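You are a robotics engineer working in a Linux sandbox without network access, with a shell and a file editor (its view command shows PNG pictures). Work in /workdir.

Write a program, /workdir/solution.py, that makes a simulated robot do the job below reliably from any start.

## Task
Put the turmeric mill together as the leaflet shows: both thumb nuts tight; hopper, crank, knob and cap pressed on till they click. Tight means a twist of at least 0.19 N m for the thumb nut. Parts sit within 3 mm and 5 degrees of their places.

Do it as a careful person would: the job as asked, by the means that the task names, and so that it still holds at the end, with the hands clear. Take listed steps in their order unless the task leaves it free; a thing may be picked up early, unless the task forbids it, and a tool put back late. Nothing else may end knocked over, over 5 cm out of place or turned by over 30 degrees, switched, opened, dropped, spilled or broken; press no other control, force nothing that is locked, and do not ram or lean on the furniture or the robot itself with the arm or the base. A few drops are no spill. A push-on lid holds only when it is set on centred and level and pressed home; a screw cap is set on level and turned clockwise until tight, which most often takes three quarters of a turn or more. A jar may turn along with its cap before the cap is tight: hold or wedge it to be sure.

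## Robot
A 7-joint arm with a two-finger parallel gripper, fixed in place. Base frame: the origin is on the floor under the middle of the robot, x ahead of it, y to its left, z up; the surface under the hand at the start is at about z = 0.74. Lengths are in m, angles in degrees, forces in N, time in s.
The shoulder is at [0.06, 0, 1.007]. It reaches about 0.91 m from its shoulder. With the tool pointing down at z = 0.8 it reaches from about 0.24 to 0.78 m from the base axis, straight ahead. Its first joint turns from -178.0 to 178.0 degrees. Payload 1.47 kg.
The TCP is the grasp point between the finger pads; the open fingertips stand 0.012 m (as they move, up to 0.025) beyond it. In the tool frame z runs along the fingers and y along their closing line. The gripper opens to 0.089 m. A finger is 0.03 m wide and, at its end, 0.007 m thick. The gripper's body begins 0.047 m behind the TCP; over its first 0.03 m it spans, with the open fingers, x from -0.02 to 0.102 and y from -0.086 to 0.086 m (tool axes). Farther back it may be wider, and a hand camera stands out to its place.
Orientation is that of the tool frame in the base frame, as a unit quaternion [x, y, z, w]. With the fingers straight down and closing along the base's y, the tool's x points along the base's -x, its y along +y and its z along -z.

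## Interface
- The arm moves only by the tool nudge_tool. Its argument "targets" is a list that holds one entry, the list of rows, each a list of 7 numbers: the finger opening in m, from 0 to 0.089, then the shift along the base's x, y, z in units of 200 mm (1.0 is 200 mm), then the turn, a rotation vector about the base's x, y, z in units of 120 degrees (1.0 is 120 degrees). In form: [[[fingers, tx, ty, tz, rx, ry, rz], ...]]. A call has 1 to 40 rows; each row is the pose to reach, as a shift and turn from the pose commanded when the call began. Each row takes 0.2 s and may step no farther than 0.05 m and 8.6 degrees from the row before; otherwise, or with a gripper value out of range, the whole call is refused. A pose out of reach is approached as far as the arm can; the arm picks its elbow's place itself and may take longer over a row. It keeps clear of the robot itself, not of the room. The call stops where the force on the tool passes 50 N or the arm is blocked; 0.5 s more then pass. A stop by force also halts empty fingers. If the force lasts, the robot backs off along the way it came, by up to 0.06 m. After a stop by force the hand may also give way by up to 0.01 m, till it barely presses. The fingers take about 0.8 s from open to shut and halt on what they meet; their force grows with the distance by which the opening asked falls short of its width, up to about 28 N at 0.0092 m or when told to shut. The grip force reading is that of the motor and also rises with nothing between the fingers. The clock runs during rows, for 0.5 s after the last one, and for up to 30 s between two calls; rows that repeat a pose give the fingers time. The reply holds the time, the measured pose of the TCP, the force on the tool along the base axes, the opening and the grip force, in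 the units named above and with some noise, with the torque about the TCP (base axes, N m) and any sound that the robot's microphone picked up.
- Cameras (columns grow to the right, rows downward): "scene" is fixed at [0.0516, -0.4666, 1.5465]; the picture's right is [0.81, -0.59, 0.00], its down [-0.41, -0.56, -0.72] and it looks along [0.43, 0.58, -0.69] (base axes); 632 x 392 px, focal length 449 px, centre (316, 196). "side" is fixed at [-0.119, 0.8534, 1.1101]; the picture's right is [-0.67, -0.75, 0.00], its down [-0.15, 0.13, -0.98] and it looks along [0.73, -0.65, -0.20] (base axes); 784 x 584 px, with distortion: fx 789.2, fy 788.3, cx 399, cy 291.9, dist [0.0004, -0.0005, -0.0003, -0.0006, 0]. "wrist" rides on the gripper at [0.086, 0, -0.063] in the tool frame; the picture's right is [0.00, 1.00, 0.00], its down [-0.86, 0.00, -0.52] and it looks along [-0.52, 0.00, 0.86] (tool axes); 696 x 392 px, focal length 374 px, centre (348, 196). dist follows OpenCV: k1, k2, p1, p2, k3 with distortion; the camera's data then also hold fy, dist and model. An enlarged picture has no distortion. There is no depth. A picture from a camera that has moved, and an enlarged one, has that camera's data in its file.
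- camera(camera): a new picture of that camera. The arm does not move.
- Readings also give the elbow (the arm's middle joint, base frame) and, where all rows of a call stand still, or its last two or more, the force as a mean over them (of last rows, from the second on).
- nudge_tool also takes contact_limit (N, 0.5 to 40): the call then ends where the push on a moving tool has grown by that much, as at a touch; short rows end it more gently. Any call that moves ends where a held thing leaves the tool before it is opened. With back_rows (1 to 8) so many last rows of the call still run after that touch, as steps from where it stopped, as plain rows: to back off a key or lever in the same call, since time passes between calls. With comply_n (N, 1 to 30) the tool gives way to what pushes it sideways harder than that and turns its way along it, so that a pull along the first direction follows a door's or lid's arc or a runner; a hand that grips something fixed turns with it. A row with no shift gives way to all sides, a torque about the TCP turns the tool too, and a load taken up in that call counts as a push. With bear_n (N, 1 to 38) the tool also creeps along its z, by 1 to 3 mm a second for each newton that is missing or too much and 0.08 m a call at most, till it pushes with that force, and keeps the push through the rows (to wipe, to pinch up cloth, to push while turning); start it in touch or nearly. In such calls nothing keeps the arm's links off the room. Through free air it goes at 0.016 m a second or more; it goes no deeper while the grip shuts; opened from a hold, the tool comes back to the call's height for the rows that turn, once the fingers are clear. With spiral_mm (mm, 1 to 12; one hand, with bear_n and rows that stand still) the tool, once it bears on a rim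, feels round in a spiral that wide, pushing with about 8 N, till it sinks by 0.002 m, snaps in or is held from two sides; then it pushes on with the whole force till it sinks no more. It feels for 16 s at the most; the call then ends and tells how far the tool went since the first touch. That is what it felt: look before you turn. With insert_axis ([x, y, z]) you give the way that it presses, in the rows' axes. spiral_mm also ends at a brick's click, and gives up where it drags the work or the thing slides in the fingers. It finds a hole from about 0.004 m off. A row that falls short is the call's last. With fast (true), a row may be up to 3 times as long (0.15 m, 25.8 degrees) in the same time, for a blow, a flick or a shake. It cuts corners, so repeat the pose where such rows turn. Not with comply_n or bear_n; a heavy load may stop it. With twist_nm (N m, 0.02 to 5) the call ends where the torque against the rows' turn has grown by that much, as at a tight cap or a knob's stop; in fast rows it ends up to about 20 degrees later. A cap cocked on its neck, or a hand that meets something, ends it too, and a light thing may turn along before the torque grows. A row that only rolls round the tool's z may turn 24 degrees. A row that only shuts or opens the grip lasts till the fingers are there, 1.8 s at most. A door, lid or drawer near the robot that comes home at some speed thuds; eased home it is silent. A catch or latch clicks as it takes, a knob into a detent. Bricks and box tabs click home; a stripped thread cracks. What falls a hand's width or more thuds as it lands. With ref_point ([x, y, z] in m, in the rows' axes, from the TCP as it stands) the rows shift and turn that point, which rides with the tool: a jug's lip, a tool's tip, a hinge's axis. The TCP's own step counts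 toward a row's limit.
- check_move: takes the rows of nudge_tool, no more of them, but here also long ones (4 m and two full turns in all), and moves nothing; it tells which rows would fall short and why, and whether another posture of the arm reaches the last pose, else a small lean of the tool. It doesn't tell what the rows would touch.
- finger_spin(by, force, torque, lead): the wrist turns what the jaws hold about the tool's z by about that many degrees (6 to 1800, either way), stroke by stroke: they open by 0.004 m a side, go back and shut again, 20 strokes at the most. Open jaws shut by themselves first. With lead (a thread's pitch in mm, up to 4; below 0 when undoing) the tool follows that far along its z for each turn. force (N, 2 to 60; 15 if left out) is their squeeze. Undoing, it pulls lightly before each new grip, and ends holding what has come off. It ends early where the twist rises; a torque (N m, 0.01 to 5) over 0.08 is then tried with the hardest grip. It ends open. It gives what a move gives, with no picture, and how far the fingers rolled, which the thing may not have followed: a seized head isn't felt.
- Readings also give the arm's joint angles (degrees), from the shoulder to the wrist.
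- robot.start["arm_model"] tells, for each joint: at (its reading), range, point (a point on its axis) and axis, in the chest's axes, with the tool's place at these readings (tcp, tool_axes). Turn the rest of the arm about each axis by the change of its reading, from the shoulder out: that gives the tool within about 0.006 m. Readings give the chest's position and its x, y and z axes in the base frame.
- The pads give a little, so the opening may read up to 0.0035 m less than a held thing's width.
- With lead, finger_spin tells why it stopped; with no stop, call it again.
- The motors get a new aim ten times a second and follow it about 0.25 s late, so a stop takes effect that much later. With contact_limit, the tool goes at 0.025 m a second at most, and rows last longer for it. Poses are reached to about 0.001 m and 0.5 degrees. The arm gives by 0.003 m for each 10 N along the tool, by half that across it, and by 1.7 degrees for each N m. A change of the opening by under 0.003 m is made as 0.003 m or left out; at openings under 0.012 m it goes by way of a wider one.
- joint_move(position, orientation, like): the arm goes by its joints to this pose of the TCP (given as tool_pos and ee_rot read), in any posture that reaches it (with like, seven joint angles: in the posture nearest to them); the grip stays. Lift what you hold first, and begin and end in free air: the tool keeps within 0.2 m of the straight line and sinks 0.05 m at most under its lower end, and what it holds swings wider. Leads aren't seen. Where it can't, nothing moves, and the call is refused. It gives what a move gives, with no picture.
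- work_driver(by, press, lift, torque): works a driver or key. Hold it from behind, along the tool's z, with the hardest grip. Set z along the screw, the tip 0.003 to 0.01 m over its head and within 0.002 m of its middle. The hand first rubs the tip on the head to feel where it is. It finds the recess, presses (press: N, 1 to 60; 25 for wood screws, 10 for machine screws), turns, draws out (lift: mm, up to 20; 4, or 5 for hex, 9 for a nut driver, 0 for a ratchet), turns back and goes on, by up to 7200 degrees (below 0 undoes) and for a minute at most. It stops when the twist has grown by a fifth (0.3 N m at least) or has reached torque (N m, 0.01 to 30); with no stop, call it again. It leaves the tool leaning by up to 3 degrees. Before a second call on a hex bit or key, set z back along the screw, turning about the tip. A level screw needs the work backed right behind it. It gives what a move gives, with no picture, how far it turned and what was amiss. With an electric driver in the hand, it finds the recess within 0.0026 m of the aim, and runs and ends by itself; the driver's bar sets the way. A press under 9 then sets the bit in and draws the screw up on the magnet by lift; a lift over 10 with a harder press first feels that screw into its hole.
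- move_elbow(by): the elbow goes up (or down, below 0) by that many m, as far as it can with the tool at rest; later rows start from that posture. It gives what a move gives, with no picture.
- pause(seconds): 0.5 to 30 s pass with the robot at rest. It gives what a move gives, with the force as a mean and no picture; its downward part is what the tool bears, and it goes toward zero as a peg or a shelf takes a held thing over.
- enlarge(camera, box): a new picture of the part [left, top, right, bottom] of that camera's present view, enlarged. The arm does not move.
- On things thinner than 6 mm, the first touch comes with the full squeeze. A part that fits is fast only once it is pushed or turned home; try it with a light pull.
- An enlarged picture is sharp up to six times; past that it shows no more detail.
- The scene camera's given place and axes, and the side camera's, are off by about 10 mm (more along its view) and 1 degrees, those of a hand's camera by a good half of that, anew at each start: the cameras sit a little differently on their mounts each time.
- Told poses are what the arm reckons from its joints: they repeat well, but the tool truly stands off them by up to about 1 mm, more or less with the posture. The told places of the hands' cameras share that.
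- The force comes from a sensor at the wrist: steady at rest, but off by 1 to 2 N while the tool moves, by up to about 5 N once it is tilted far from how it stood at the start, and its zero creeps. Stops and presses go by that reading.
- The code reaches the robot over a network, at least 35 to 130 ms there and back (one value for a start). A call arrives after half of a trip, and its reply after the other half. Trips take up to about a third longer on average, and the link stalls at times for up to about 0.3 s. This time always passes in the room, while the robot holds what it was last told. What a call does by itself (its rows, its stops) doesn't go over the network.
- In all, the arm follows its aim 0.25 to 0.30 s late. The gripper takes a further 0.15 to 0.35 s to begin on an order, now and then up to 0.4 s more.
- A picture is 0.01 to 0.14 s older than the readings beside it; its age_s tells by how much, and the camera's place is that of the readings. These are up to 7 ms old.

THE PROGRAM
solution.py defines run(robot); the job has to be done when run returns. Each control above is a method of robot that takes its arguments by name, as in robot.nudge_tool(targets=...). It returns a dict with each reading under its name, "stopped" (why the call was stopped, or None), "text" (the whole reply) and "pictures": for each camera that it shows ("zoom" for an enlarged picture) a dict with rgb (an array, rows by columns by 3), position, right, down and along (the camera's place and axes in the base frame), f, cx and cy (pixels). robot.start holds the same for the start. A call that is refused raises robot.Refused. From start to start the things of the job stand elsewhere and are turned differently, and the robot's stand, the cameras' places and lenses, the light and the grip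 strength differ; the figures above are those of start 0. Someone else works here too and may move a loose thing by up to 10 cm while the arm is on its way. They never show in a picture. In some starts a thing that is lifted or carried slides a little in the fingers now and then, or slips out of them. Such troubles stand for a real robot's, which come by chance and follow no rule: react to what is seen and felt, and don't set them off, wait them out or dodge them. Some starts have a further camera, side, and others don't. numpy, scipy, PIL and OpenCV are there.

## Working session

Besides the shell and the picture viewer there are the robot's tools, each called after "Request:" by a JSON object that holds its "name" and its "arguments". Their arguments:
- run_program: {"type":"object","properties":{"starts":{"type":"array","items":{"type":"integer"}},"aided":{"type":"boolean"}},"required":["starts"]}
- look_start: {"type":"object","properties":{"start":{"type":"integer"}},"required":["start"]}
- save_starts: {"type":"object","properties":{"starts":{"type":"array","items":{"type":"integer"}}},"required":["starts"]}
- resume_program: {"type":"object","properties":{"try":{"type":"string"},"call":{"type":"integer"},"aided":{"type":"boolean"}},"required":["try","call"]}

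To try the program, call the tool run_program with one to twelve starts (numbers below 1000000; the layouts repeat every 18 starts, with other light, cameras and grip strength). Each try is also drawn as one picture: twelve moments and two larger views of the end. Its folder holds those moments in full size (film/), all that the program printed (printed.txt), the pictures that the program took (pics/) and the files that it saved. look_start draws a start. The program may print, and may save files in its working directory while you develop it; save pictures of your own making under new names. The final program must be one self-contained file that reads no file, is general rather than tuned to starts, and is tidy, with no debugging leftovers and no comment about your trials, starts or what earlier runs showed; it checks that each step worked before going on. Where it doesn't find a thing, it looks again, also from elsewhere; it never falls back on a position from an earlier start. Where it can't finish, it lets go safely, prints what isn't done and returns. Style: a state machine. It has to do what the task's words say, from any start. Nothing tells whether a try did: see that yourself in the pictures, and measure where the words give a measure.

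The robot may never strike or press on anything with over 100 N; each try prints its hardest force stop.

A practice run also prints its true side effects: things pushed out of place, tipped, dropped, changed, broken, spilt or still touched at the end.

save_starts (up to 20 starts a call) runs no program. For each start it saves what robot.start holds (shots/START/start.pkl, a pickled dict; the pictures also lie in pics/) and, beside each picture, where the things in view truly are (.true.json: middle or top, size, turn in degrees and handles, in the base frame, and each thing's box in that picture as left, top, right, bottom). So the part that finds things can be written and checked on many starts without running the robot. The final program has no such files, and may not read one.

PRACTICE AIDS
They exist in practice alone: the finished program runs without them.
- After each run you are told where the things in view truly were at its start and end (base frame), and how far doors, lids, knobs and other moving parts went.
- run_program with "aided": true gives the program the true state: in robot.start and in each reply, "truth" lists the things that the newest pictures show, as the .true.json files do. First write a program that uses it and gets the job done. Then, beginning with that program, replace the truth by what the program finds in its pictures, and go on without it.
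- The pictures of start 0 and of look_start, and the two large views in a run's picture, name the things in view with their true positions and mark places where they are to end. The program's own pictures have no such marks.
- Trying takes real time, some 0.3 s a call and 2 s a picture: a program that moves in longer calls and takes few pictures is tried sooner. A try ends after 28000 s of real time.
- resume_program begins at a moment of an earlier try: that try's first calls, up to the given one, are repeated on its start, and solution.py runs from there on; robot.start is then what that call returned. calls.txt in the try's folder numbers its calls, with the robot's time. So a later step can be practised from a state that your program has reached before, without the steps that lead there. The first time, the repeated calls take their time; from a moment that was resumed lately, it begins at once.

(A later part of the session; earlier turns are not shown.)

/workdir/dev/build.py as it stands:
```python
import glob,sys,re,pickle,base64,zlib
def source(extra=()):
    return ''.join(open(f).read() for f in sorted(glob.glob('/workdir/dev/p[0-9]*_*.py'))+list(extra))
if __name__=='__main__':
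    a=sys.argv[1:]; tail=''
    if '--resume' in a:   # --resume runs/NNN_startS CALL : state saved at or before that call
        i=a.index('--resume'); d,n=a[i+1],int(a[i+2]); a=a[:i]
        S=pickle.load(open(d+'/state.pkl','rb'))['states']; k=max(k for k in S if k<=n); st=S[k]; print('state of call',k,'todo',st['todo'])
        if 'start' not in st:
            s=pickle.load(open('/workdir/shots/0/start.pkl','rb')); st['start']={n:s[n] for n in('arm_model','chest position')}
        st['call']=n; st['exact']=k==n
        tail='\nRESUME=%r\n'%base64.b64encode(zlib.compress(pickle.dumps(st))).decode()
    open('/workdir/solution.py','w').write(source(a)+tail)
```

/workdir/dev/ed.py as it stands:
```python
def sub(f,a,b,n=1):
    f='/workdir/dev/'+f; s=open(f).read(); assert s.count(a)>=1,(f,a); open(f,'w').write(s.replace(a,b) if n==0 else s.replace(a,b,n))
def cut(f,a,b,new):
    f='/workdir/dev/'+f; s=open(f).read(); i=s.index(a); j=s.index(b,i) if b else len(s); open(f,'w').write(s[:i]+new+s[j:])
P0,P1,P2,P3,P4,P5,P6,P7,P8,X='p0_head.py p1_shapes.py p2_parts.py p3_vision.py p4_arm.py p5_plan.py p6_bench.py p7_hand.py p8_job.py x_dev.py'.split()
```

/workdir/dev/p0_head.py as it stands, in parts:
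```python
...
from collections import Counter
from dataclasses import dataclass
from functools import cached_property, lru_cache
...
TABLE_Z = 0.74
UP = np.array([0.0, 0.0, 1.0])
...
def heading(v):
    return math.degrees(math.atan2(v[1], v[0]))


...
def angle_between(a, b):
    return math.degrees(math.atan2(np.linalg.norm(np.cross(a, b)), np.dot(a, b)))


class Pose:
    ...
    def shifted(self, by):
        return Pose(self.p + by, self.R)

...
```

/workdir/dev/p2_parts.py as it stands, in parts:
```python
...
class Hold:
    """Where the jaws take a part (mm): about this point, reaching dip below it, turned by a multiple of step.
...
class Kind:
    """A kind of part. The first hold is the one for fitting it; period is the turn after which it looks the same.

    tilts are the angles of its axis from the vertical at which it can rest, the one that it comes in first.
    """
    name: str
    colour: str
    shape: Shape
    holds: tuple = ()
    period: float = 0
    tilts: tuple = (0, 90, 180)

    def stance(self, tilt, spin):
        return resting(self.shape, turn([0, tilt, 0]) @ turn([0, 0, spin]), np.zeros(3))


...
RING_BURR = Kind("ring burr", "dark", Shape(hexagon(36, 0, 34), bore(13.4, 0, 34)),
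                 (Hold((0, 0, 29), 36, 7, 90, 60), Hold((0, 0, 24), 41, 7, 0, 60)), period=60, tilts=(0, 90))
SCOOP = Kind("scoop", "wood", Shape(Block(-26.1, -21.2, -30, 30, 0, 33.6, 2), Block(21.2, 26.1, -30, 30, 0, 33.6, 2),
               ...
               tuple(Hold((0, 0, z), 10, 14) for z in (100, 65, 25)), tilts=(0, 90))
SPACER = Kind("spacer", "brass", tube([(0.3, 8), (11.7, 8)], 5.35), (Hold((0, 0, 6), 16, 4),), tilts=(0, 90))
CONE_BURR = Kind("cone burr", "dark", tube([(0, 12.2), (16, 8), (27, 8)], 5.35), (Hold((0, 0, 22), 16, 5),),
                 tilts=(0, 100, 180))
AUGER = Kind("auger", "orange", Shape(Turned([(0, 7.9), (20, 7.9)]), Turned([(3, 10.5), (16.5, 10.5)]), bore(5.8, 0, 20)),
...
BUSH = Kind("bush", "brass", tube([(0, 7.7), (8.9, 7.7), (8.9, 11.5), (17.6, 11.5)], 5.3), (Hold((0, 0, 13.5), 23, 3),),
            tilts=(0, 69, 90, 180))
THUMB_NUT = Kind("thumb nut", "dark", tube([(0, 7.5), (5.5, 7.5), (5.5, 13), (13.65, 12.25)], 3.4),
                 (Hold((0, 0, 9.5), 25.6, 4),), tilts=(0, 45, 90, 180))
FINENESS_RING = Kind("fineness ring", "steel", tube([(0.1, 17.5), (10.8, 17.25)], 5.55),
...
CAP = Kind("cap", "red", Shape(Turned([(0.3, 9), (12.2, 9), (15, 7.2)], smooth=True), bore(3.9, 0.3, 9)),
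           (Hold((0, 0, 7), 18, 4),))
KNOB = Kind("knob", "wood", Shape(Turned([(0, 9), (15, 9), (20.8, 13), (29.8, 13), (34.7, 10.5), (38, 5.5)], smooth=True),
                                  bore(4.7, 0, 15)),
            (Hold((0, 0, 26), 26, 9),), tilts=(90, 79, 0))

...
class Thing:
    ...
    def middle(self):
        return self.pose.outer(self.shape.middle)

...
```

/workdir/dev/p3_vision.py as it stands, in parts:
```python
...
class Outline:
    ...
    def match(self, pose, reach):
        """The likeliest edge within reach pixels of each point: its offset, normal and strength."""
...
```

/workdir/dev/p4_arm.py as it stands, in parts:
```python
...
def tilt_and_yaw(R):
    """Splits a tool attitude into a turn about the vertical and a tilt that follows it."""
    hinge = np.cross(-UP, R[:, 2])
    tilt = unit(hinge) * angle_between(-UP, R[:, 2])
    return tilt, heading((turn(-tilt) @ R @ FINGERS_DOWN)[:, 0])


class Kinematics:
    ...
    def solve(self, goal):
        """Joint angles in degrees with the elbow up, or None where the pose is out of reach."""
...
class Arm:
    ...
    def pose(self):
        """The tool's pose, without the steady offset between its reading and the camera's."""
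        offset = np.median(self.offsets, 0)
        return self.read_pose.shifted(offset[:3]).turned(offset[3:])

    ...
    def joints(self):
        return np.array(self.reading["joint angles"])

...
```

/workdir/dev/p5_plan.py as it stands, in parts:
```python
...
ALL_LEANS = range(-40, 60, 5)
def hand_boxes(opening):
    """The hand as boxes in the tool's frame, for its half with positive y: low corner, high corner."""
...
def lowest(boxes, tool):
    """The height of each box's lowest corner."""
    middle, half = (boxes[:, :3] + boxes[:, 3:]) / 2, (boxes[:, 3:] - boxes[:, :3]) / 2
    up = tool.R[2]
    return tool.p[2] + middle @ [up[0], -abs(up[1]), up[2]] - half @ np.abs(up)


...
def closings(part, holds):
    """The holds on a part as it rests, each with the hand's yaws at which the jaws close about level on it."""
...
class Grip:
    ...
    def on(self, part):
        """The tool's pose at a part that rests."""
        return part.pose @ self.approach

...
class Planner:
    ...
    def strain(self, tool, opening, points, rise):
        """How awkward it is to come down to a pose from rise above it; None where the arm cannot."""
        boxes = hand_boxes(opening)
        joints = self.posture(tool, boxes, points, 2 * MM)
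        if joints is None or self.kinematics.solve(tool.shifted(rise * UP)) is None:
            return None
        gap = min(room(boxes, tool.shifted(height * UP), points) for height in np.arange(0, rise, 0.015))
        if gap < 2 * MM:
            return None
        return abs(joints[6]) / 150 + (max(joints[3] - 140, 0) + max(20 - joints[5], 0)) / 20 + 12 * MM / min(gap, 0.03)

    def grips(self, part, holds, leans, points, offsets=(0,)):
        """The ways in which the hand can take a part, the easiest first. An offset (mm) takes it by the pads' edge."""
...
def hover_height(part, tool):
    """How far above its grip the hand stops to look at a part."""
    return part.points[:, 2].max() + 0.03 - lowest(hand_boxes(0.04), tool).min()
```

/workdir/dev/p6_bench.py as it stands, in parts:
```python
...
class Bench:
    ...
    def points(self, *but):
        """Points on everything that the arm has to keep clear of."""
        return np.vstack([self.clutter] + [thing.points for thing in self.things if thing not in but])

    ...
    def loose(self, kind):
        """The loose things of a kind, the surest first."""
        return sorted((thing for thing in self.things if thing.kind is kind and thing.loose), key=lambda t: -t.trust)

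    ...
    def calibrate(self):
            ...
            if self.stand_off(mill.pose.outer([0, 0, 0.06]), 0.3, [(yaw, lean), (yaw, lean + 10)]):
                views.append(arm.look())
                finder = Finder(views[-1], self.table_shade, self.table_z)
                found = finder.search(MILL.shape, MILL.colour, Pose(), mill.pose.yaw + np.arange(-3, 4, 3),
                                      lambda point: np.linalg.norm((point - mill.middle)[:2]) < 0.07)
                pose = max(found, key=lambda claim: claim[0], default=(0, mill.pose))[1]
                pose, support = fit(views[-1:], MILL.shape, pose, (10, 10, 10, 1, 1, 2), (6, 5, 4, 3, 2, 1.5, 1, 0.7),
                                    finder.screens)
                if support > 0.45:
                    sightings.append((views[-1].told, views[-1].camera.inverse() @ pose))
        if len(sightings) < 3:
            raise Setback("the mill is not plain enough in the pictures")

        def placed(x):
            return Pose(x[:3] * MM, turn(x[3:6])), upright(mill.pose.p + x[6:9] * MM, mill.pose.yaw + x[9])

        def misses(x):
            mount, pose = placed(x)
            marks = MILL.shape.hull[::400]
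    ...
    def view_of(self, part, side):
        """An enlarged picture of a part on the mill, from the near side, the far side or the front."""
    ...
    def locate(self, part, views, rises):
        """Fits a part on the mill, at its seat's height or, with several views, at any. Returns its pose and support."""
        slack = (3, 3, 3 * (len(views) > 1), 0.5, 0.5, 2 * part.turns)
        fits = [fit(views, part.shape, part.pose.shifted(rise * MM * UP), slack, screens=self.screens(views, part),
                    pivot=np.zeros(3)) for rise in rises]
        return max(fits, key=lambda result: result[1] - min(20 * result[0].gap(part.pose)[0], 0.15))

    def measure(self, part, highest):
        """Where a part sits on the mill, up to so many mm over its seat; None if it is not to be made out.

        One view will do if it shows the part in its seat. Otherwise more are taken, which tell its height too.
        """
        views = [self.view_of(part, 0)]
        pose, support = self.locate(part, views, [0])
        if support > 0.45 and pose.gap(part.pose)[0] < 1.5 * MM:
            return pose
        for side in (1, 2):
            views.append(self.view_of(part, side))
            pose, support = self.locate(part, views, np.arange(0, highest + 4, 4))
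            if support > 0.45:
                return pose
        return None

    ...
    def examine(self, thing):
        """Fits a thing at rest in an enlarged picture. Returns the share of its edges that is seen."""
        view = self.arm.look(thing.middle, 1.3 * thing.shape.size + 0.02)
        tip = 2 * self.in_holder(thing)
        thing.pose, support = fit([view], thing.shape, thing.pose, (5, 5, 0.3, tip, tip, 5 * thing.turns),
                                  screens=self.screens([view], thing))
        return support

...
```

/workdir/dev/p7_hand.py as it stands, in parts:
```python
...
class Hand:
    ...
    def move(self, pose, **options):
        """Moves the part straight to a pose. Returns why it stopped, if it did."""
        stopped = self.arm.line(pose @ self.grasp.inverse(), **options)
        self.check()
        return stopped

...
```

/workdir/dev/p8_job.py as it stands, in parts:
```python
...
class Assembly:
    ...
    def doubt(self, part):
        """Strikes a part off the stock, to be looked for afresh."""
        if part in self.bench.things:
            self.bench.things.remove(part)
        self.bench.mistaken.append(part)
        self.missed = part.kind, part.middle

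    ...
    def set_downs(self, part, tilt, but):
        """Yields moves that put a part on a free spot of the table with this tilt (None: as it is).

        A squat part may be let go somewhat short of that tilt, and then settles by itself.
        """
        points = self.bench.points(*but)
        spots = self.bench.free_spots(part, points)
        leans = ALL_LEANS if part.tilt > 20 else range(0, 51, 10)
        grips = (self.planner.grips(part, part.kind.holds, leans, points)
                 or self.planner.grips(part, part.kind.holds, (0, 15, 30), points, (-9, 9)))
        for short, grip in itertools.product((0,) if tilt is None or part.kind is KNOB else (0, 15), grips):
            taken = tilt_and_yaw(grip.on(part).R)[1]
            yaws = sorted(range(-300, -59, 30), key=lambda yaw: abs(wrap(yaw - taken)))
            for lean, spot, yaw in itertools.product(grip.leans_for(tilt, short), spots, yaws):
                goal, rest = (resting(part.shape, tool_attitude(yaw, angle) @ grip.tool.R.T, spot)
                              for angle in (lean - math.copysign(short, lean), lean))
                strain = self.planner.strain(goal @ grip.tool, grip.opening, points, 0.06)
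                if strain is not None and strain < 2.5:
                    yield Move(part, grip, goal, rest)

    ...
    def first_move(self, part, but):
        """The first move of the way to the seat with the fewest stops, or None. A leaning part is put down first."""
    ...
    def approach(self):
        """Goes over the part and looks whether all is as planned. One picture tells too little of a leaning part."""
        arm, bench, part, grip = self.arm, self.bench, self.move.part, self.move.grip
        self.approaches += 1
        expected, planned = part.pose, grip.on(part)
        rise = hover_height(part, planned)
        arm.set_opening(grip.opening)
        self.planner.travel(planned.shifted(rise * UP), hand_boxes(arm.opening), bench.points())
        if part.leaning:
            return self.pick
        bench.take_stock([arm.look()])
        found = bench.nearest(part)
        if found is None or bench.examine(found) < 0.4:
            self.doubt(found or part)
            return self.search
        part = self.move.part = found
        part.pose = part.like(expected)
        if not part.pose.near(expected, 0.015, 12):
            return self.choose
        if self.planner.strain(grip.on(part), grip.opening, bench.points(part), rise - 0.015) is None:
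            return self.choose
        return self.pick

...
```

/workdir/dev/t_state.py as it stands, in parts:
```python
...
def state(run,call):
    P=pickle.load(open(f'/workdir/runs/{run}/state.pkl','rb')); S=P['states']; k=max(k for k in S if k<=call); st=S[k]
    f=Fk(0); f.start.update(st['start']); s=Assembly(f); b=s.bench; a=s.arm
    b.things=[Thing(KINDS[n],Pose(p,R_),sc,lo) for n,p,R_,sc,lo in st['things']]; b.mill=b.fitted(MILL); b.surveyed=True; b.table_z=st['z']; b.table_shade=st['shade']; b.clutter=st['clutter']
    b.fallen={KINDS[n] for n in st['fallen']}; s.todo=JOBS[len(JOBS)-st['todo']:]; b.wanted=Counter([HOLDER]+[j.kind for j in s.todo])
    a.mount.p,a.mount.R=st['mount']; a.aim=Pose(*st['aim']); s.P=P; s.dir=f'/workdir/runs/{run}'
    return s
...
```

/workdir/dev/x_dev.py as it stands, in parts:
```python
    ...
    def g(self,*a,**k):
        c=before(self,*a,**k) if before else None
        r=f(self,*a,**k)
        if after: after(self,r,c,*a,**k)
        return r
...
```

```bash
cd /workdir && tail -75 runs/032_start17/log.txt | cut -c1-200
```

```text
  sight [ -0.57  -0.12 185.  ] [0.7, 0.8] s053
   #370 nudge_ 6 t 594.9 [ -0.5  -0.4 133.9] F [ 0.1 -0.2 -1.3] w 25.9  
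  measure bridge 1 [0.06 0.02 0.  ] [ 0.2  0.  -0. ] 0.68 s054
== pick bush #376 t 601.1 [0.647, -0.374, 0.74] tilt 0 lean 0 cost 0.42 seat
  found [-0.17  0.1  -0.29] [0. 0. 0.] 0.91 s055
   #383 nudge_ 5 t 609.7 [398.   28.6  11. ] F [ 0.1 -0.2 -0.1] w 38.9  
  lower_in bush #385 t 612.5
  route 1 38 z 77 cpu 0.12
  inhand [-0.06  0.14  0.  ] [-0.  -0.1  0. ] 0.87 [  0.    0.5 206.5] s056
  sight [ -0.26   0.02 184.92] [0.65, 0.86] s057
   #391 nudge_ 6 t 626.1 [ -0.1   0.1 134.8] F [ 0.3 -0.2 -0.8] w 22.8  
  measure bush 1 [-0.05  0.21  0.  ] [-0.3 -0.1 -0. ] 0.95 s058
== pick thumb nut #397 t 632.4 [0.553, -0.064, 0.74] tilt 0 lean 0 cost 3.47 seat
  found [-0.04 -0.   -0.04] [0. 0. 0.] 0.86 s059
   #404 nudge_ 5 t 641.8 [ 88.  -66.6   6.1] F [ 0.1 -0.2 -0.3] w 42.0  
  lower_in thumb nut #406 t 644.9
  route 45 30 z 142 cpu 0.49
  inhand [0.19 0.12 0.  ] [ 0.   0.1 -0. ] 0.91 [-50.1   0.3 171.5] s060
  sight [-50.21  -0.03 157.86] [0.67] s061
   #411 nudge_ 6 t 654.6 [-50.3  -0.4 149.9] F [ 0.1 -0.2 -0.2] w 24.0 stopped in row 4: the force on the tool changed by as much a 
  tighten thumb nut #411 t 654.6
   #412 finger t 721.5 [-50.2  -0.5 147.4] F [ 0.2 -0.5 -0.2] w 37.2  {'fingers rolled': 1170.0}
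   #413 finger t 782.5 [-50.8  -0.5 145.1] F [ 0.2 -0.6  0. ] w 36.5  {'fingers rolled': 880.0}
   #414 finger t 807.6 [-49.2  -0.4 145.4] F [ 0.4 -0.7 -0.1] w 36.5 the twist at the wrist rose to the torque asked for {'fingers rolled': 146.0}
  measure thumb nut 1 [-0.19 -0.18  0.  ] [-0.1 -0.1 -0. ] 0.89 s062
== pick thumb nut #420 t 813.5 [0.542, 0.126, 0.74] tilt 0 lean 0 cost 0.86 seat
  found [ 0.01 -0.    0.01] [0. 0. 0.] 0.52 s063
   #427 nudge_ 5 t 822.1 [-101.5  -78.2    6.1] F [ 0.2 -0.6 -0.3] w 41.3  
  lower_in thumb nut #429 t 825.1
  route 23 28 z 142 cpu 0.42
  inhand [-0.04 -0.22 -0.  ] [ 0. -0.  0.] 0.62 [ 49.2   0.4 171.9] s064
  sight [ 49.95  -0.07 157.75] [0.74] s065
   #434 nudge_ 6 t 834.3 [ 49.6   0.9 156.6] F [ 0.2 -0.7  0.4] w 22.3 stopped in row 4: the force on the tool changed by as much a 
   #435 nudge_ 6 t 835.4 [ 49.6   1.  156.6] F [ 0.3 -0.6  0.2] w 22.3 stopped in row 3: the force on the tool changed by as much a 
  inhand [ 0.09 -0.21 -0.  ] [-0.  0.  0.] 0.71 [ 49.7   1.2 156.6] s066
  route 1 6 z 198 cpu 0.03
  inhand [ 0.17 -0.15 -0.  ] [-0.  0.  0.] 0.64 [ 50.4  -0.2 175. ] s067
  sight [ 49.93  -0.17 157.77] [0.72] s068
   #442 nudge_ 6 t 841.2 [ 49.8   0.9 156.7] F [ 0.3 -0.5  0.4] w 22.3 stopped in row 4: the force on the tool changed by as much a 
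   #443 nudge_ 6 t 842.5 [ 49.8   0.8 156.7] F [ 0.1 -0.5  0.5] w 22.3 stopped in row 3: the force on the tool changed by as much a 
   #444 nudge_ 9 2.5 t 853.5 [ 48.5   0.2 156.5] F [ 0.  -0.6  0.6] w 22.3 stopped in row 3: it sank and bears again, or is held from t 
   #445 nudge_ 6 t 854.5 [ 48.4   0.2 156.5] F [-0.1 -0.5  0.3] w 22.3 stopped in row 3: the force on the tool changed by as much a 
  inhand [-0.06  0.02 -0.  ] [-0. -0.  0.] 0.67 [ 48.3   0.2 156.5] s069
  route 1 6 z 198 cpu 0.03
  inhand [-0.01 -0.04 -0.  ] [ 0. -0.  0.] 0.68 [ 49.7   0.6 177.5] s070
  sight [ 49.64   0.13 157.82] [0.69] s071
   #452 nudge_ 6 t 860.6 [ 49.5   0.8 156.5] F [ 0.2 -0.8  0.5] w 22.3 stopped in row 4: the force on the tool changed by as much a 
   #453 nudge_ 6 t 861.7 [ 49.4   0.8 156.5] F [ 0.4 -0.7  0.4] w 22.3 stopped in row 2: the force on the tool changed by as much a 
   #454 nudge_ 9 2.5 t 872.8 [ 48.1   0.1 156.4] F [ 0.3 -0.5 -0.4] w 22.3 stopped in row 3: it sank and bears again, or is held from t 
   #455 nudge_ 6 t 873.8 [ 48.4   0.3 156.5] F [ 0.3 -0.9 -0.1] w 22.3 stopped in row 2: the force on the tool changed by as much a 
  inhand [ 0.11 -0.11 -0.  ] [-0. -0.  0.] 0.68 [ 48.5   0.4 156.5] s072
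  route 1 6 z 198 cpu 0.03
  inhand [-0.01 -0.03 -0.  ] [0. 0. 0.] 0.68 [ 49.8   0.1 180.5] s073
  sight [ 49.91   0.08 157.74] [0.7] s074
   #462 nudge_ 6 t 879.9 [ 49.6   1.1 156.4] F [ 0.6 -0.7  0.5] w 22.3 stopped in row 4: the force on the tool changed by as much a 
   #463 nudge_ 6 t 880.9 [ 49.6   1.1 156.4] F [ 0.3 -0.7  0.4] w 22.3 stopped in row 2: the force on the tool changed by as much a 
   #464 nudge_ 9 2.5 t 893.4 [ 43.7  -4.1 149.6] F [ 1.1 -0.7 -0.2] w 14.4 stopped in row 3: the held thing left the tool; the commande 
!! recover the thumb nut slipped out of the fingers #464 893.4 [ 43.7  -4.1 149.6]
  measure thumb nut 1 [ 0.55 -0.01  0.  ] [-0.   0.1 -0. ] 0.47 s075
  take_again thumb nut #470 t 899.1
   #475 nudge_ 5 t 904.9 [ 50.1  -0.3 149.5] F [ 0.2 -0.9  0. ] w 33.6  
!! recover what the fingers met is not as wide as the thumb nut #477 908.3 [ 50.1  -0.3 149.5]
  measure thumb nut 1 [ 0.71 -0.09  0.  ] [-0.   0.1 -0. ] 0.47 s076
  take_again thumb nut #482 t 912.6
   #487 nudge_ 5 t 918.7 [ 50.7  -0.2 149.3] F [ 0.4 -0.7  0.1] w 33.1  
!! recover what the fingers met is not as wide as the thumb nut #489 921.7 [ 50.7  -0.2 149.4]
  measure thumb nut 1 [ 1.06 -0.19  0.  ] [0.  0.1 0. ] 0.46 s077
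  take_again thumb nut #494 t 926.0
   #499 nudge_ 5 t 932.1 [ 50.9   0.1 149.6] F [ 0.2 -0.7  0. ] w 33.1  
!! recover what the fingers met is not as wide as the thumb nut #501 935.1 [ 50.9   0.1 149.6]
  measure thumb nut 1 [ 0.9  -0.03  0.  ] [-0.   0.1 -0. ] 0.48 s078
  take_again thumb nut #506 t 939.5
   #511 nudge_ 5 t 945.5 [ 51.1  -0.5 149.5] F [ 0.2 -0.6  0.2] w 34.1  
!! give_up what the fingers met is not as wide as the thumb nut #513 948.5 [ 51.1  -0.5 149.6]
END t 949.7 cpu 103.14 todo 5
```

```bash
cd /workdir && cat dev/mont.py; ls runs/032_start17 | sed -n 55,95p | tr '\n' ' '; python3 dev/mont.py pics/t.png 3 0.6 0 runs/032_start17/s059* runs/032_start17/s060* runs/032_start17/s063* runs/032_start17/s064* runs/032_start17/s066* runs/032_start17/s075*; grep -n "thumb nut" runs/032_start17/log.txt | head -8 | cut -c1-400
```

```text
import sys
from PIL import Image, ImageDraw
# usage: mont.py out cols scale crop(0/1) files...
out,cols,sc,crop=sys.argv[1],int(sys.argv[2]),float(sys.argv[3]),int(sys.argv[4]); fs=sys.argv[5:]
ims=[]
for f in fs:
    im=Image.open(f).convert('RGB')
    if crop: w,h=im.size; im=im.crop(((w-h)//2,0,(w+h)//2,h))
    im=im.resize((int(im.width*sc),int(im.height*sc)),Image.LANCZOS); ImageDraw.Draw(im).text((3,3),f.split('/')[-1][:-4],fill=(255,255,0)); ims.append(im)
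W=max(i.width for i in ims);H=max(i.height for i in ims)
M=Image.new('RGB',(W*cols,H*((len(ims)+cols-1)//cols)))
for k,im in enumerate(ims): M.paste(im,((k%cols)*W,(k//cols)*H))
M.save(out)
s049_stock.jpg s050_bridge_study.jpg s051_bridge_hover.jpg s052_bridge_hand.jpg s053_bridge_sight.jpg s054_bridge_seat.jpg s055_bush_hover.jpg s056_bush_hand.jpg s057_bush_sight.jpg s058_bush_seat.jpg s059_thumb_nut_hover.jpg s060_thumb_nut_hand.jpg s061_thumb_nut_sight.jpg s062_thumb_nut_seat.jpg s063_thumb_nut_hover.jpg s064_thumb_nut_hand.jpg s065_thumb_nut_sight.jpg s066_thumb_nut_hand.jpg s067_thumb_nut_hand.jpg s068_thumb_nut_sight.jpg s069_thumb_nut_hand.jpg s070_thumb_nut_hand.jpg s071_thumb_nut_sight.jpg s072_thumb_nut_hand.jpg s073_thumb_nut_hand.jpg s074_thumb_nut_sight.jpg s075_thumb_nut_seat.jpg s076_thumb_nut_seat.jpg s077_thumb_nut_seat.jpg s078_thumb_nut_seat.jpg solution.py state.pkl 3:  stock + bridge(0.58,-0.25)0.93 ring burr(0.58,0.16)0.88 knob(0.46,-0.22,T90)0.85 bush(0.65,-0.37)0.84 thumb nut(0.50,0.14)0.82 spindle h(0.55,0.33)0.81 scoop(0.71,0.11)0.81 thumb nut(0.55,-0.06)0.79 crank(0.77,0.01)0.73 hopper(0.80,-0.09)0.72 cap(0.61,-0.08)0.68 cone burr(0.65,0.21)0.68 auger(0.50,0.06)0.65 fineness (0.68,-0.16)0.59 spacer(0.39,0.17)0.51 spindle(0.55,0.33)0.78 -  s001
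37:  stock + scoop(0.48,0.15)0.75 thumb nut(0.54,0.13)0.53 - thumb nut(0.50,0.14)0.40 s011
158:== pick thumb nut #397 t 632.4 [0.553, -0.064, 0.74] tilt 0 lean 0 cost 3.47 seat
161:  lower_in thumb nut #406 t 644.9
166:  tighten thumb nut #411 t 654.6
170:  measure thumb nut 1 [-0.19 -0.18  0.  ] [-0.1 -0.1 -0. ] 0.89 s062
171:== pick thumb nut #420 t 813.5 [0.542, 0.126, 0.74] tilt 0 lean 0 cost 0.86 seat
174:  lower_in thumb nut #429 t 825.1
```

View /workdir/pics/t.png

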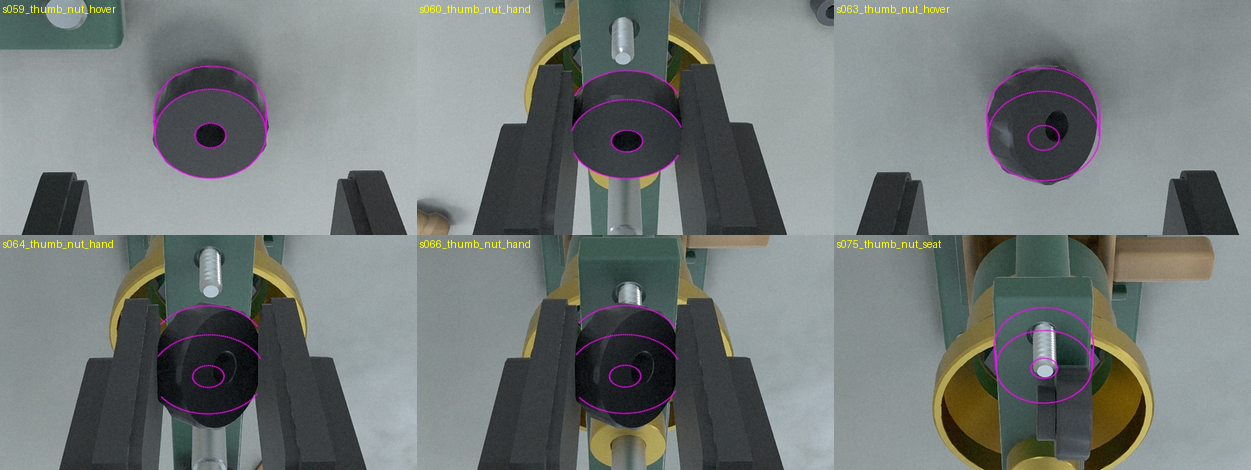

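```bash
cd /workdir && cat > dev/t_sup.py <<'E'
import glob,re,collections,numpy as np
H=collections.defaultdict(list);M=collections.defaultdict(list);W=collections.defaultdict(list)
for f in sorted(glob.glob('runs/02[5-9]*/log.txt')+glob.glob('runs/03*/log.txt')):
    kind=None
    for l in open(f):
        m=re.match(r'== pick (.*?) #.* tilt (\d+)',l)
        if m: kind=(m[1],'up' if int(m[2])<20 else 'T'); continue
        m=re.match(r'  found .* (\d\.\d+) (s\d+)',l)
        if m and kind: H[kind].append((float(m[1]),f.split('/')[1][:3]+'/'+f.split('/')[1][9:]+':'+m[2]))
        m=re.match(r'  measure (.*?) (\d) .* (\d\.\d+) (s\d+)',l)
        if m: M[m[1],m[2]].append((float(m[3]),f.split('/')[1][:3]+'/'+f.split('/')[1][9:]+':'+m[4]))
for T in H,M:
    for k in sorted(T):
        v=sorted(T[k]); print(k,len(v),'med',v[len(v)//2][0],' '.join(f'{a}@{b}' for a,b in v[:4]))
    print()
E
python3 dev/t_sup.py; grep -n "def likeness" -B22 -A22 dev/p3_vision.py
```

```text
('auger', 'T') 6 med 0.68 0.59@027/3:s035 0.64@027/8:s038 0.65@032/17:s036 0.68@032/2:s053
('auger', 'up') 68 med 0.67 0.52@031/17:s060 0.53@031/17:s058 0.54@031/17:s093 0.55@031/17:s056
('bridge', 'up') 38 med 0.66 0.54@028/0:s053 0.55@026/13:s035 0.56@025/5:s038 0.57@026/12:s006
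('bush', 'T') 8 med 0.84 0.75@031/5:s108 0.76@032/2:s081 0.77@031/5:s094 0.8@032/2:s084
('bush', 'up') 36 med 0.91 0.85@032/2:s087 0.88@026/14:s035 0.88@026/1:s044 0.88@026/2:s009
('cap', 'T') 1 med 0.87 0.87@032/15:s109
('cap', 'up') 32 med 0.87 0.82@026/1:s067 0.83@025/9:s063 0.83@026/12:s058 0.83@028/16:s065
('cone burr', 'T') 26 med 0.87 0.71@032/9:s049 0.73@032/9:s040 0.75@032/9:s043 0.81@032/0:s043
('cone burr', 'up') 49 med 0.82 0.73@027/17:s039 0.75@027/17:s034 0.77@027/17:s027 0.78@025/9:s023
('crank', 'up') 46 med 0.69 0.39@025/8:s007 0.48@028/26:s006 0.5@028/26:s055 0.53@025/8:s012
('fineness ring', 'up') 33 med 0.7 0.54@025/9:s054 0.58@026/6:s056 0.6@026/12:s049 0.6@028/15:s052
('hopper', 'T') 8 med 0.56 0.47@028/0:s043 0.49@027/16:s050 0.49@031/9:s046 0.53@031/5:s075
('hopper', 'up') 43 med 0.7 0.25@031/9:s048 0.59@026/13:s030 0.6@026/1:s034 0.63@026/14:s026
('knob', 'T') 42 med 0.91 0.56@028/21:s070 0.77@032/3:s089 0.78@026/12:s066 0.78@026/12:s070
('knob', 'up') 28 med 0.88 0.84@026/14:s068 0.85@026/12:s077 0.85@028/15:s071 0.85@028/28:s072
('ring burr', 'T') 48 med 0.96 0.85@027/9:s005 0.87@031/17:s005 0.89@027/15:s014 0.89@031/17:s012
('ring burr', 'up') 56 med 0.92 0.86@027/17:s002 0.86@028/17:s002 0.87@031/17:s002 0.87@032/15:s016
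('scoop', 'T') 9 med 0.31 0.01@025/7:s023 0.02@025/7:s026 0.27@025/7:s018 0.27@025/7:s032
('scoop', 'up') 58 med 0.68 0.43@031/5:s045 0.52@031/15:s022 0.53@026/2:s013 0.53@031/17:s020
('spacer', 'T') 5 med 0.83 0.82@026/1:s020 0.82@031/15:s034 0.83@031/15:s037 0.89@027/8:s023
('spacer', 'up') 43 med 0.88 0.84@026/13:s016 0.84@028/17:s019 0.85@027/17:s019 0.85@032/17:s021
('spindle', 'T') 9 med 0.78 0.34@027/16:s020 0.41@027/16:s030 0.57@032/2:s032 0.64@027/16:s032
('spindle', 'up') 43 med 0.71 0.6@028/16:s012 0.61@026/1:s013 0.62@027/16:s014 0.63@028/17:s015
('thumb nut', 'T') 5 med 0.75 0.72@032/15:s087 0.73@026/11:s047 0.75@026/2:s054 0.76@032/15:s084
('thumb nut', 'up') 80 med 0.83 0.52@032/17:s063 0.73@028/16:s044 0.74@025/9:s044 0.74@028/28:s041

('auger', '1') 32 med 0.71 0.65@032/3:s041 0.66@031/5:s071 0.67@026/12:s027 0.67@027/8:s048
('bridge', '1') 29 med 0.63 0.55@026/12:s036 0.55@028/26:s037 0.56@025/6:s039 0.56@026/1:s043
('bush', '1') 29 med 0.94 0.89@026/13:s042 0.92@025/9:s043 0.92@026/1:s047 0.92@026/2:s047
('cap', '1') 54 med 0.93 0.6@028/22:s063 0.64@028/16:s068 0.78@025/6:s068 0.79@026/6:s068
('cap', '2') 19 med 0.9 0.73@025/8:s071 0.79@028/22:s065 0.79@028/28:s068 0.83@026/1:s073
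('cone burr', '1') 34 med 0.88 0.8@026/1:s028 0.82@028/26:s023 0.83@026/6:s023 0.84@026/12:s023
('crank', '1') 54 med 0.68 0.6@026/1:s066 0.61@026/1:s065 0.62@026/11:s064 0.62@026/6:s063
('crank', '2') 1 med 0.67 0.67@026/7:s058
('fineness ring', '1') 27 med 0.77 0.59@026/1:s061 0.64@028/26:s054 0.65@026/6:s059 0.68@025/6:s059
('hopper', '1') 59 med 0.73 0.14@031/9:s041 0.6@026/13:s034 0.6@026/1:s039 0.61@032/9:s064
('hopper', '2') 1 med 0.15 0.15@031/9:s042
('hopper', '3') 1 med 0.14 0.14@031/9:s043
('knob', '1') 61 med 0.84 0.12@025/6:s096 0.12@025/6:s099 0.15@025/6:s078 0.15@025/6:s081
('knob', '2') 26 med 0.81 0.21@025/6:s091 0.22@025/10:s074 0.23@025/6:s097 0.25@025/6:s088
('knob', '3') 10 med 0.22 0.2@025/6:s089 0.2@025/6:s092 0.21@025/6:s086 0.21@025/6:s098
('ring burr', '1') 43 med 0.9 0.33@032/9:s006 0.36@027/15:s005 0.37@031/15:s006 0.83@028/26:s005
('ring burr', '2') 3 med 0.31 0.29@031/15:s007 0.31@027/15:s006 0.36@032/9:s007
('ring burr', '3') 3 med 0.34 0.3@027/15:s007 0.34@032/9:s008 0.38@031/15:s008
('scoop', '1') 67 med 0.76 0.68@026/12:s011 0.69@026/14:s009 0.69@028/21:s009 0.69@028/26:s011
('spacer', '1') 38 med 0.92 0.84@032/3:s024 0.86@028/28:s017 0.89@025/6:s020 0.89@026/7:s017
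('spindle', '1') 38 med 0.76 0.59@025/6:s016 0.61@026/6:s015 0.62@027/16:s035 0.63@026/1:s016
('thumb nut', '1') 60 med 0.87 0.46@032/17:s077 0.47@032/17:s075 0.47@032/17:s076 0.48@032/17:s078

154-        gone += x
155-        step = ways @ x
156-        pose = pose.turned(step[3:6], pose.outer(pivot)).shifted(step[:3] * MM)
157-        if mount:
158-            mount.p, mount.R = mount.outer(step[6:9] * MM), mount.R @ turn(step[9:])
159-    return pose, float(np.concatenate([outline.support(pose) for outline in outlines]).mean())
160-
161-
162-def explained(view, shape, pose, screens):
163-    """The share of the picture's edges within a shape's silhouette that the shape accounts for."""
164-    outline = Outline(view, shape, pose, screens, count=200)
165-    drawn = np.zeros(view.extent[::-1], np.uint8)
166-    columns, rows = np.int32(np.round(outline.pixels(pose)[0])).T
167-    drawn[rows, columns] = 1
168-    tones = blurred(view.tones, 1.5)
169-    slope = np.sqrt(sum(cv2.Sobel(tones, -1, *way, scale=1 / 8) ** 2 for way in ((1, 0), (0, 1))).sum(2))
170-    edges = ramp(slope, 0.022, 0.05) * view.silhouette(shape, pose)
171-    for screen in (view.fingers, *screens):
172-        edges *= 1 - view.silhouette(*screen)
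173-    return float(((edges * widened(drawn, max(4, MM / outline.pixel))).sum() + 1) / (edges.sum() + 1))
174-
175-
176:def likeness(views, shape, pose, screens):
177-    """How well a shape and close pictures of a thing agree, both ways round (0 to 1)."""
178-    outlines = [Outline(view, shape, pose, screens) for view in views]
179-    if min(len(outline.P) for outline in outlines) < 12:
180-        return 0.0
181-    firmness = min(outline.firmness(pose).mean() for outline in outlines)
182-    return float(firmness * np.mean([explained(view, shape, pose, screens) for view in views]) ** 0.5)
183-
184-
185-# A hue is the pair log(red / green), log(blue / green), less the table's: its angle, spread and least size.
186-HUES = {"red": (-3, 22, 0.45), "orange": (-45, 16, 0.55), "wood": (-56, 14, 0.24),
187-        "brass": (-75, 12, 0.33), "green": (196, 25, 0.18)}
188-
189-
190-def shades(view):
191-    return cv2.GaussianBlur(np.log(view.rgb.astype(np.float32) + 8), (0, 0), 0.8)
192-
193-
194-def ramp(value, none, full):
195-    return np.clip((value - none) / (full - none), 0, 1)
196-
197-
198-def blurred(image, sigma):
```

```bash
cd /workdir && cat > dev/t_a.py <<'E'
exec(open('/workdir/dev/t_state.py').read())
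s=state('032_start0',332); b=s.bench; pl=s.planner
part=b.loose(CONE_BURR)[0]; part.studied=True
m=s.first_move(part,[part]); g=m.grip; tool=g.on(part); rise=hover_height(part,tool)
print(g.lean,g.opening,rise,pl.strain(tool,g.opening,b.points(part),rise),pl.strain(tool,g.opening,b.points(part),rise-.015))
for r in np.arange(0,rise+.001,.005): print(round(r,3),pl.kinematics.solve(tool.shifted(r*UP)) is not None,end='; ')
print(); print(pl.kinematics.solve(tool), lowest(hand_boxes(g.opening),tool)-TABLE_Z, b.table_z)
s=state('032_start9',559); b=s.bench; pl=s.planner
part=b.loose(THUMB_NUT)[0]; print(part.tilt,part.quarter_turns,heading(part.pose.axis),part.middle,[(t.kind.name,t.middle.round(2)) for t in b.things if t.loose])
print(closings(part,part.kind.holds))
print([(g.lean,round(g.cost,1)) for g in pl.grips(part,part.kind.holds,ALL_LEANS,b.points(part))])
print([(g.lean,round(g.cost,1)) for g in pl.grips(part,part.kind.holds,ALL_LEANS,b.points(part)[:1])])
E
python3 dev/t_a.py; sed -n 1,75p dev/p4_arm.py
```

```text
-30 0.032 0.04971657422594111 3.0626728496037416 None
0.0 True; 0.005 True; 0.01 True; 0.015 True; 0.02 False; 0.025 False; 0.03 False; 0.035 False; 0.04 True; 0.045 True; 0.05 True; 
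[  24.89080524   26.04630835    0.          134.60812688  -22.27878107
  -11.18745245 -165.49503403] [0.00374411 0.01067231 0.03665307 0.06359794 0.07586122 0.10005738
 0.02221059] 0.7405511741316518
45.00000000000325 1 97.9260893419669 [0.76871752 0.158543   0.74987427] [('spindle holder', array([0.69, 0.38, 0.75])), ('knob', array([ 0.6 , -0.35,  0.75])), ('crank', array([ 0.47, -0.04,  0.75])), ('fineness ring', array([0.39, 0.07, 0.75])), ('cap', array([ 0.58, -0.28,  0.75])), ('thumb nut', array([0.77, 0.16, 0.75]))]
[(Hold(point=(0, 0, 9.5), width=25.6, dip=4, spin=0, step=15, askew=0), (97.9260893419669, 277.9260893419669))]
[]
[]

# ---------------------------------------------------------------- the arm

FINGERS_DOWN = np.diag([-1.0, 1.0, -1.0])


def tool_attitude(yaw, lean=0.0):
    """Fingers down with the camera toward yaw + 180; a positive lean lifts the camera's side."""
    return turn([0, 0, yaw]) @ turn([0, lean, 0]) @ FINGERS_DOWN


def tip_length(opening):
    """How far the fingertips stand beyond the TCP."""
    return math.sqrt(0.055 ** 2 - (opening / 2 - 0.009) ** 2) - 0.030


def tilt_and_yaw(R):
    """Splits a tool attitude into a turn about the vertical and a tilt that follows it."""
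    hinge = np.cross(-UP, R[:, 2])
    tilt = unit(hinge) * angle_between(-UP, R[:, 2])
    return tilt, heading((turn(-tilt) @ R @ FINGERS_DOWN)[:, 0])


class Kinematics:
    """Tells which poses the arm reaches, and where its links then are."""

    def __init__(self, start):
        model = start["arm_model"]
        chest = np.array(start["chest position"])
        self.at = np.radians(model["at"])
        self.low, self.high = np.radians(model["range"]).T
        self.points = np.array(model["point"]) + chest
        self.axes = unit(np.array(model["axis"]))
        self.tool = Pose(model["tcp"] + chest, Rotation.from_matrix(np.array(model["tool_axes"]).T).as_matrix())
        self.shoulder = self.points[1]

    def forward(self, q):
        """The tool's pose, and a point and the axis of each joint."""
        turns = Rotation.from_rotvec(self.axes * (q - self.at)[:, None]).as_matrix()
        R, t = np.eye(3), np.zeros(3)
        points, axes = np.empty((7, 3)), np.empty((7, 3))
        for k in range(7):
            points[k], axes[k] = R @ self.points[k] + t, R @ self.axes[k]
            R = R @ turns[k]
            t = points[k] - R @ self.points[k]
        return Pose(t, R) @ self.tool, points, axes

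    def solve(self, goal):
        """Joint angles in degrees with the elbow up, or None where the pose is out of reach."""
        wrist = goal.p - 0.247 * goal.axis - self.shoulder
        if not 0.2 < np.linalg.norm(wrist) < 0.73:
            return None
        azimuth = heading(wrist)
        q = np.radians([azimuth, 10, 0, 90, 0, 75, wrap(azimuth - 180 - tilt_and_yaw(goal.R)[1])])
        moving = [0, 1, 3, 4, 5, 6]
        for _ in range(25):
            pose, points, axes = self.forward(q)
            miss = np.r_[goal.p - pose.p, 0.2 * np.radians(turn_vector(goal.R @ pose.R.T))]
            if np.linalg.norm(miss) < 0.3 * MM:
                q[6] = wrap(q[6], 2 * np.pi)
                inside = ((q > self.low + 0.03) & (q < self.high - 0.03)).all()
                return np.degrees(q) if inside and q[3] < math.radians(170) else None
            J = np.vstack([np.cross(axes, pose.p - points).T, 0.2 * axes.T])[:, moving]
            step = np.linalg.solve(J.T @ J + 1e-5 * np.eye(6), J.T @ miss)
            q[moving] += step * min(1.0, 0.5 / np.abs(step).max())
        return None

    def links(self, joints):
        """Points along the forearm and the wrist."""
        pose, points, axes = self.forward(np.radians(joints))
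        bend = points[4] + axes[4] * np.dot(points[3] - points[4], axes[4])
        chain = [points[3], bend, points[4], points[6] - 0.097 * pose.axis, points[6]]
        return np.vstack([line_points(a, b, 0.025)[0] for a, b in zip(chain, chain[1:])])
```

```bash
cd /workdir && cat > /tmp/e.py <<'E'
exec(open('/workdir/dev/ed.py').read())
sub(P0,"from dataclasses import dataclass","from dataclasses import dataclass, replace")
sub(P5,"""        if joints is None or self.kinematics.solve(tool.shifted(rise * UP)) is None:
            return None
""","""        above = None if joints is None else self.kinematics.solve(tool.shifted(rise * UP))
        if above is None or abs(above[6] - joints[6]) > 90:
            return None
""")
sub(P8,"""        grips = (self.planner.grips(part, part.kind.holds, leans, points)
                 or self.planner.grips(part, part.kind.holds, (0, 15, 30), points, (-9, 9)))
""","""        askew = [replace(hold, askew=angle) for hold in part.kind.holds for angle in (-35, 35) if part.tilt > 20]
        grips = (self.planner.grips(part, part.kind.holds, leans, points)
                 or self.planner.grips(part, part.kind.holds, (0, 15, 30), points, (-9, 9))
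                 or self.planner.grips(part, askew, leans, points))
""")
sub(P8,"""        if found is None or bench.examine(found) < 0.4:
            self.doubt(found or part)
            return self.search
        part = self.move.part = found
""","""        support = bench.examine(found) if found else 0
        if support < 0.4:
            self.doubt(found or part)
            return self.search
        if support < found.kind.plain and not found.studied:
            bench.fallen.add(found.kind)
            return self.choose
        part = self.move.part = found
""")
sub(P8,"""rise - 0.015) is None:
            return self.choose""","""rise - 0.015) is None:
            self.planner.failed.append(planned)
            return self.choose""")
sub(P2,"""    tilts are the angles of its axis from the vertical at which it can rest, the one that it comes in first.
""","""    tilts are the angles of its axis from the vertical at which it can rest, the one that it comes in first.
    plain is the least share of its edges that a near picture shows when its pose is right.
""")
sub(P2,"""    tilts: tuple = (0, 90, 180)
""","""    tilts: tuple = (0, 90, 180)
    plain: float = 0.45
""")
sub(P2,"Hold((0, 0, 24), 41, 7, 0, 60)), period=60, tilts=(0, 90))","Hold((0, 0, 24), 41, 7, 0, 60)), period=60, tilts=(0, 90), plain=0.65)")
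sub(P2,"(Hold((0, 0, 6), 16, 4),), tilts=(0, 90))","(Hold((0, 0, 6), 16, 4),), tilts=(0, 90), plain=0.7)")
sub(P2,"tilts=(0, 100, 180))","tilts=(0, 100, 180), plain=0.65)")
sub(P2,"tilts=(0, 69, 90, 180))","tilts=(0, 69, 90, 180), plain=0.75)")
sub(P2,"tilts=(0, 45, 90, 180))","tilts=(0, 45, 90, 180), plain=0.7)")
sub(P2,"(Hold((0, 0, 7), 18, 4),))","(Hold((0, 0, 7), 18, 4),), plain=0.7)")
sub(P2,"tilts=(90, 79, 0))","tilts=(90, 79, 0), plain=0.65)")
sub(P6,"""        views = [self.view_of(part, 0)]
        pose, support = self.locate(part, views, [0])
        if support > 0.45 and""","""        views, enough = [self.view_of(part, 0)], min(part.kind.plain, 0.55)
        pose, support = self.locate(part, views, [0])
        if support > enough and""")
sub(P6,"""            if support > 0.45:
                return pose
        return None""","""            if support > enough:
                return pose
        return None""")
E
python3 /tmp/e.py && python3 dev/build.py && cat dev/meas.py | head -20 && cat > dev/t_a.py <<'E'
exec(open('/workdir/dev/t_state.py').read())
for run,call,kind in (('032_start0',332,CONE_BURR),('032_start9',559,THUMB_NUT)):
    s=state(run,call); b=s.bench; pl=s.planner
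    part=b.loose(kind)[0]; part.studied=True; t=time.time()
    m=s.first_move(part,[part]); g=m.grip; tool=g.on(part); rise=hover_height(part,tool)
    print(g.lean,g.opening,rise,tilt_and_yaw(tool.R)[1],pl.strain(tool,g.opening,b.points(part),rise),pl.strain(tool,g.opening,b.points(part),rise-.015),m.goal.p,angle_between(m.rest.axis,UP),time.time()-t)
E
python3 dev/t_a.py
```

```text
import sys,pickle; sys.path.insert(0,'/workdir/dev')
import build; exec(build.source())
def overlay(view,items,scale=1):
    im=cv2.resize(view.rgb,None,fx=scale,fy=scale,interpolation=cv2.INTER_CUBIC)
    im=(255*(im/255.)**0.7).astype(np.uint8)
    for sh,pose,*scr in items:
        o=Outline(view,sh,pose,scr[0] if scr else ())
        for u in (o.pixels(pose)[0]+.5)*scale-.5: cv2.circle(im,(int(round(u[0]*16)),int(round(u[1]*16))),12,(255,0,255),-1,cv2.LINE_AA,4)
    return im
def save(name,ims,cols):
    H=max(i.shape[0] for i in ims);W=max(i.shape[1] for i in ims)
    M=np.zeros((H*((len(ims)+cols-1)//cols),W*cols,3),np.uint8)
    for k,i in enumerate(ims): M[k//cols*H:k//cols*H+i.shape[0],k%cols*W:k%cols*W+i.shape[1]]=i
    cv2.imwrite('/workdir/pics/'+name+'.png',M[:,:,::-1])
def tri(views,pix):
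    A=np.zeros((3,3));b=np.zeros(3)
    for v,u in zip(views,pix):
        d=unit(v.rays(np.array(u)));M=np.eye(3)-np.outer(d,d);A+=M;b+=M@v.camera.p
    X=np.linalg.solve(A,b);return X,[np.round(v.project(X)-u,1) for v,u in zip(views,pix)]
def alledges(sh,eye,step):
45 0.032 0.04989172384285989 -146.5934553838609 3.4204925254695113 3.4204925254695113 [0.54487423 0.28339406 0.74370877] 1.663850073258033e-14 0.9173178672790527Traceback (most recent call last):
  File "/workdir/dev/t_a.py", line 5, in <module>
    m=s.first_move(part,[part]); g=m.grip; tool=g.on(part); rise=hover_height(part,tool)
                                   ^^^^^^
AttributeError: 'NoneType' object has no attribute 'grip'
```

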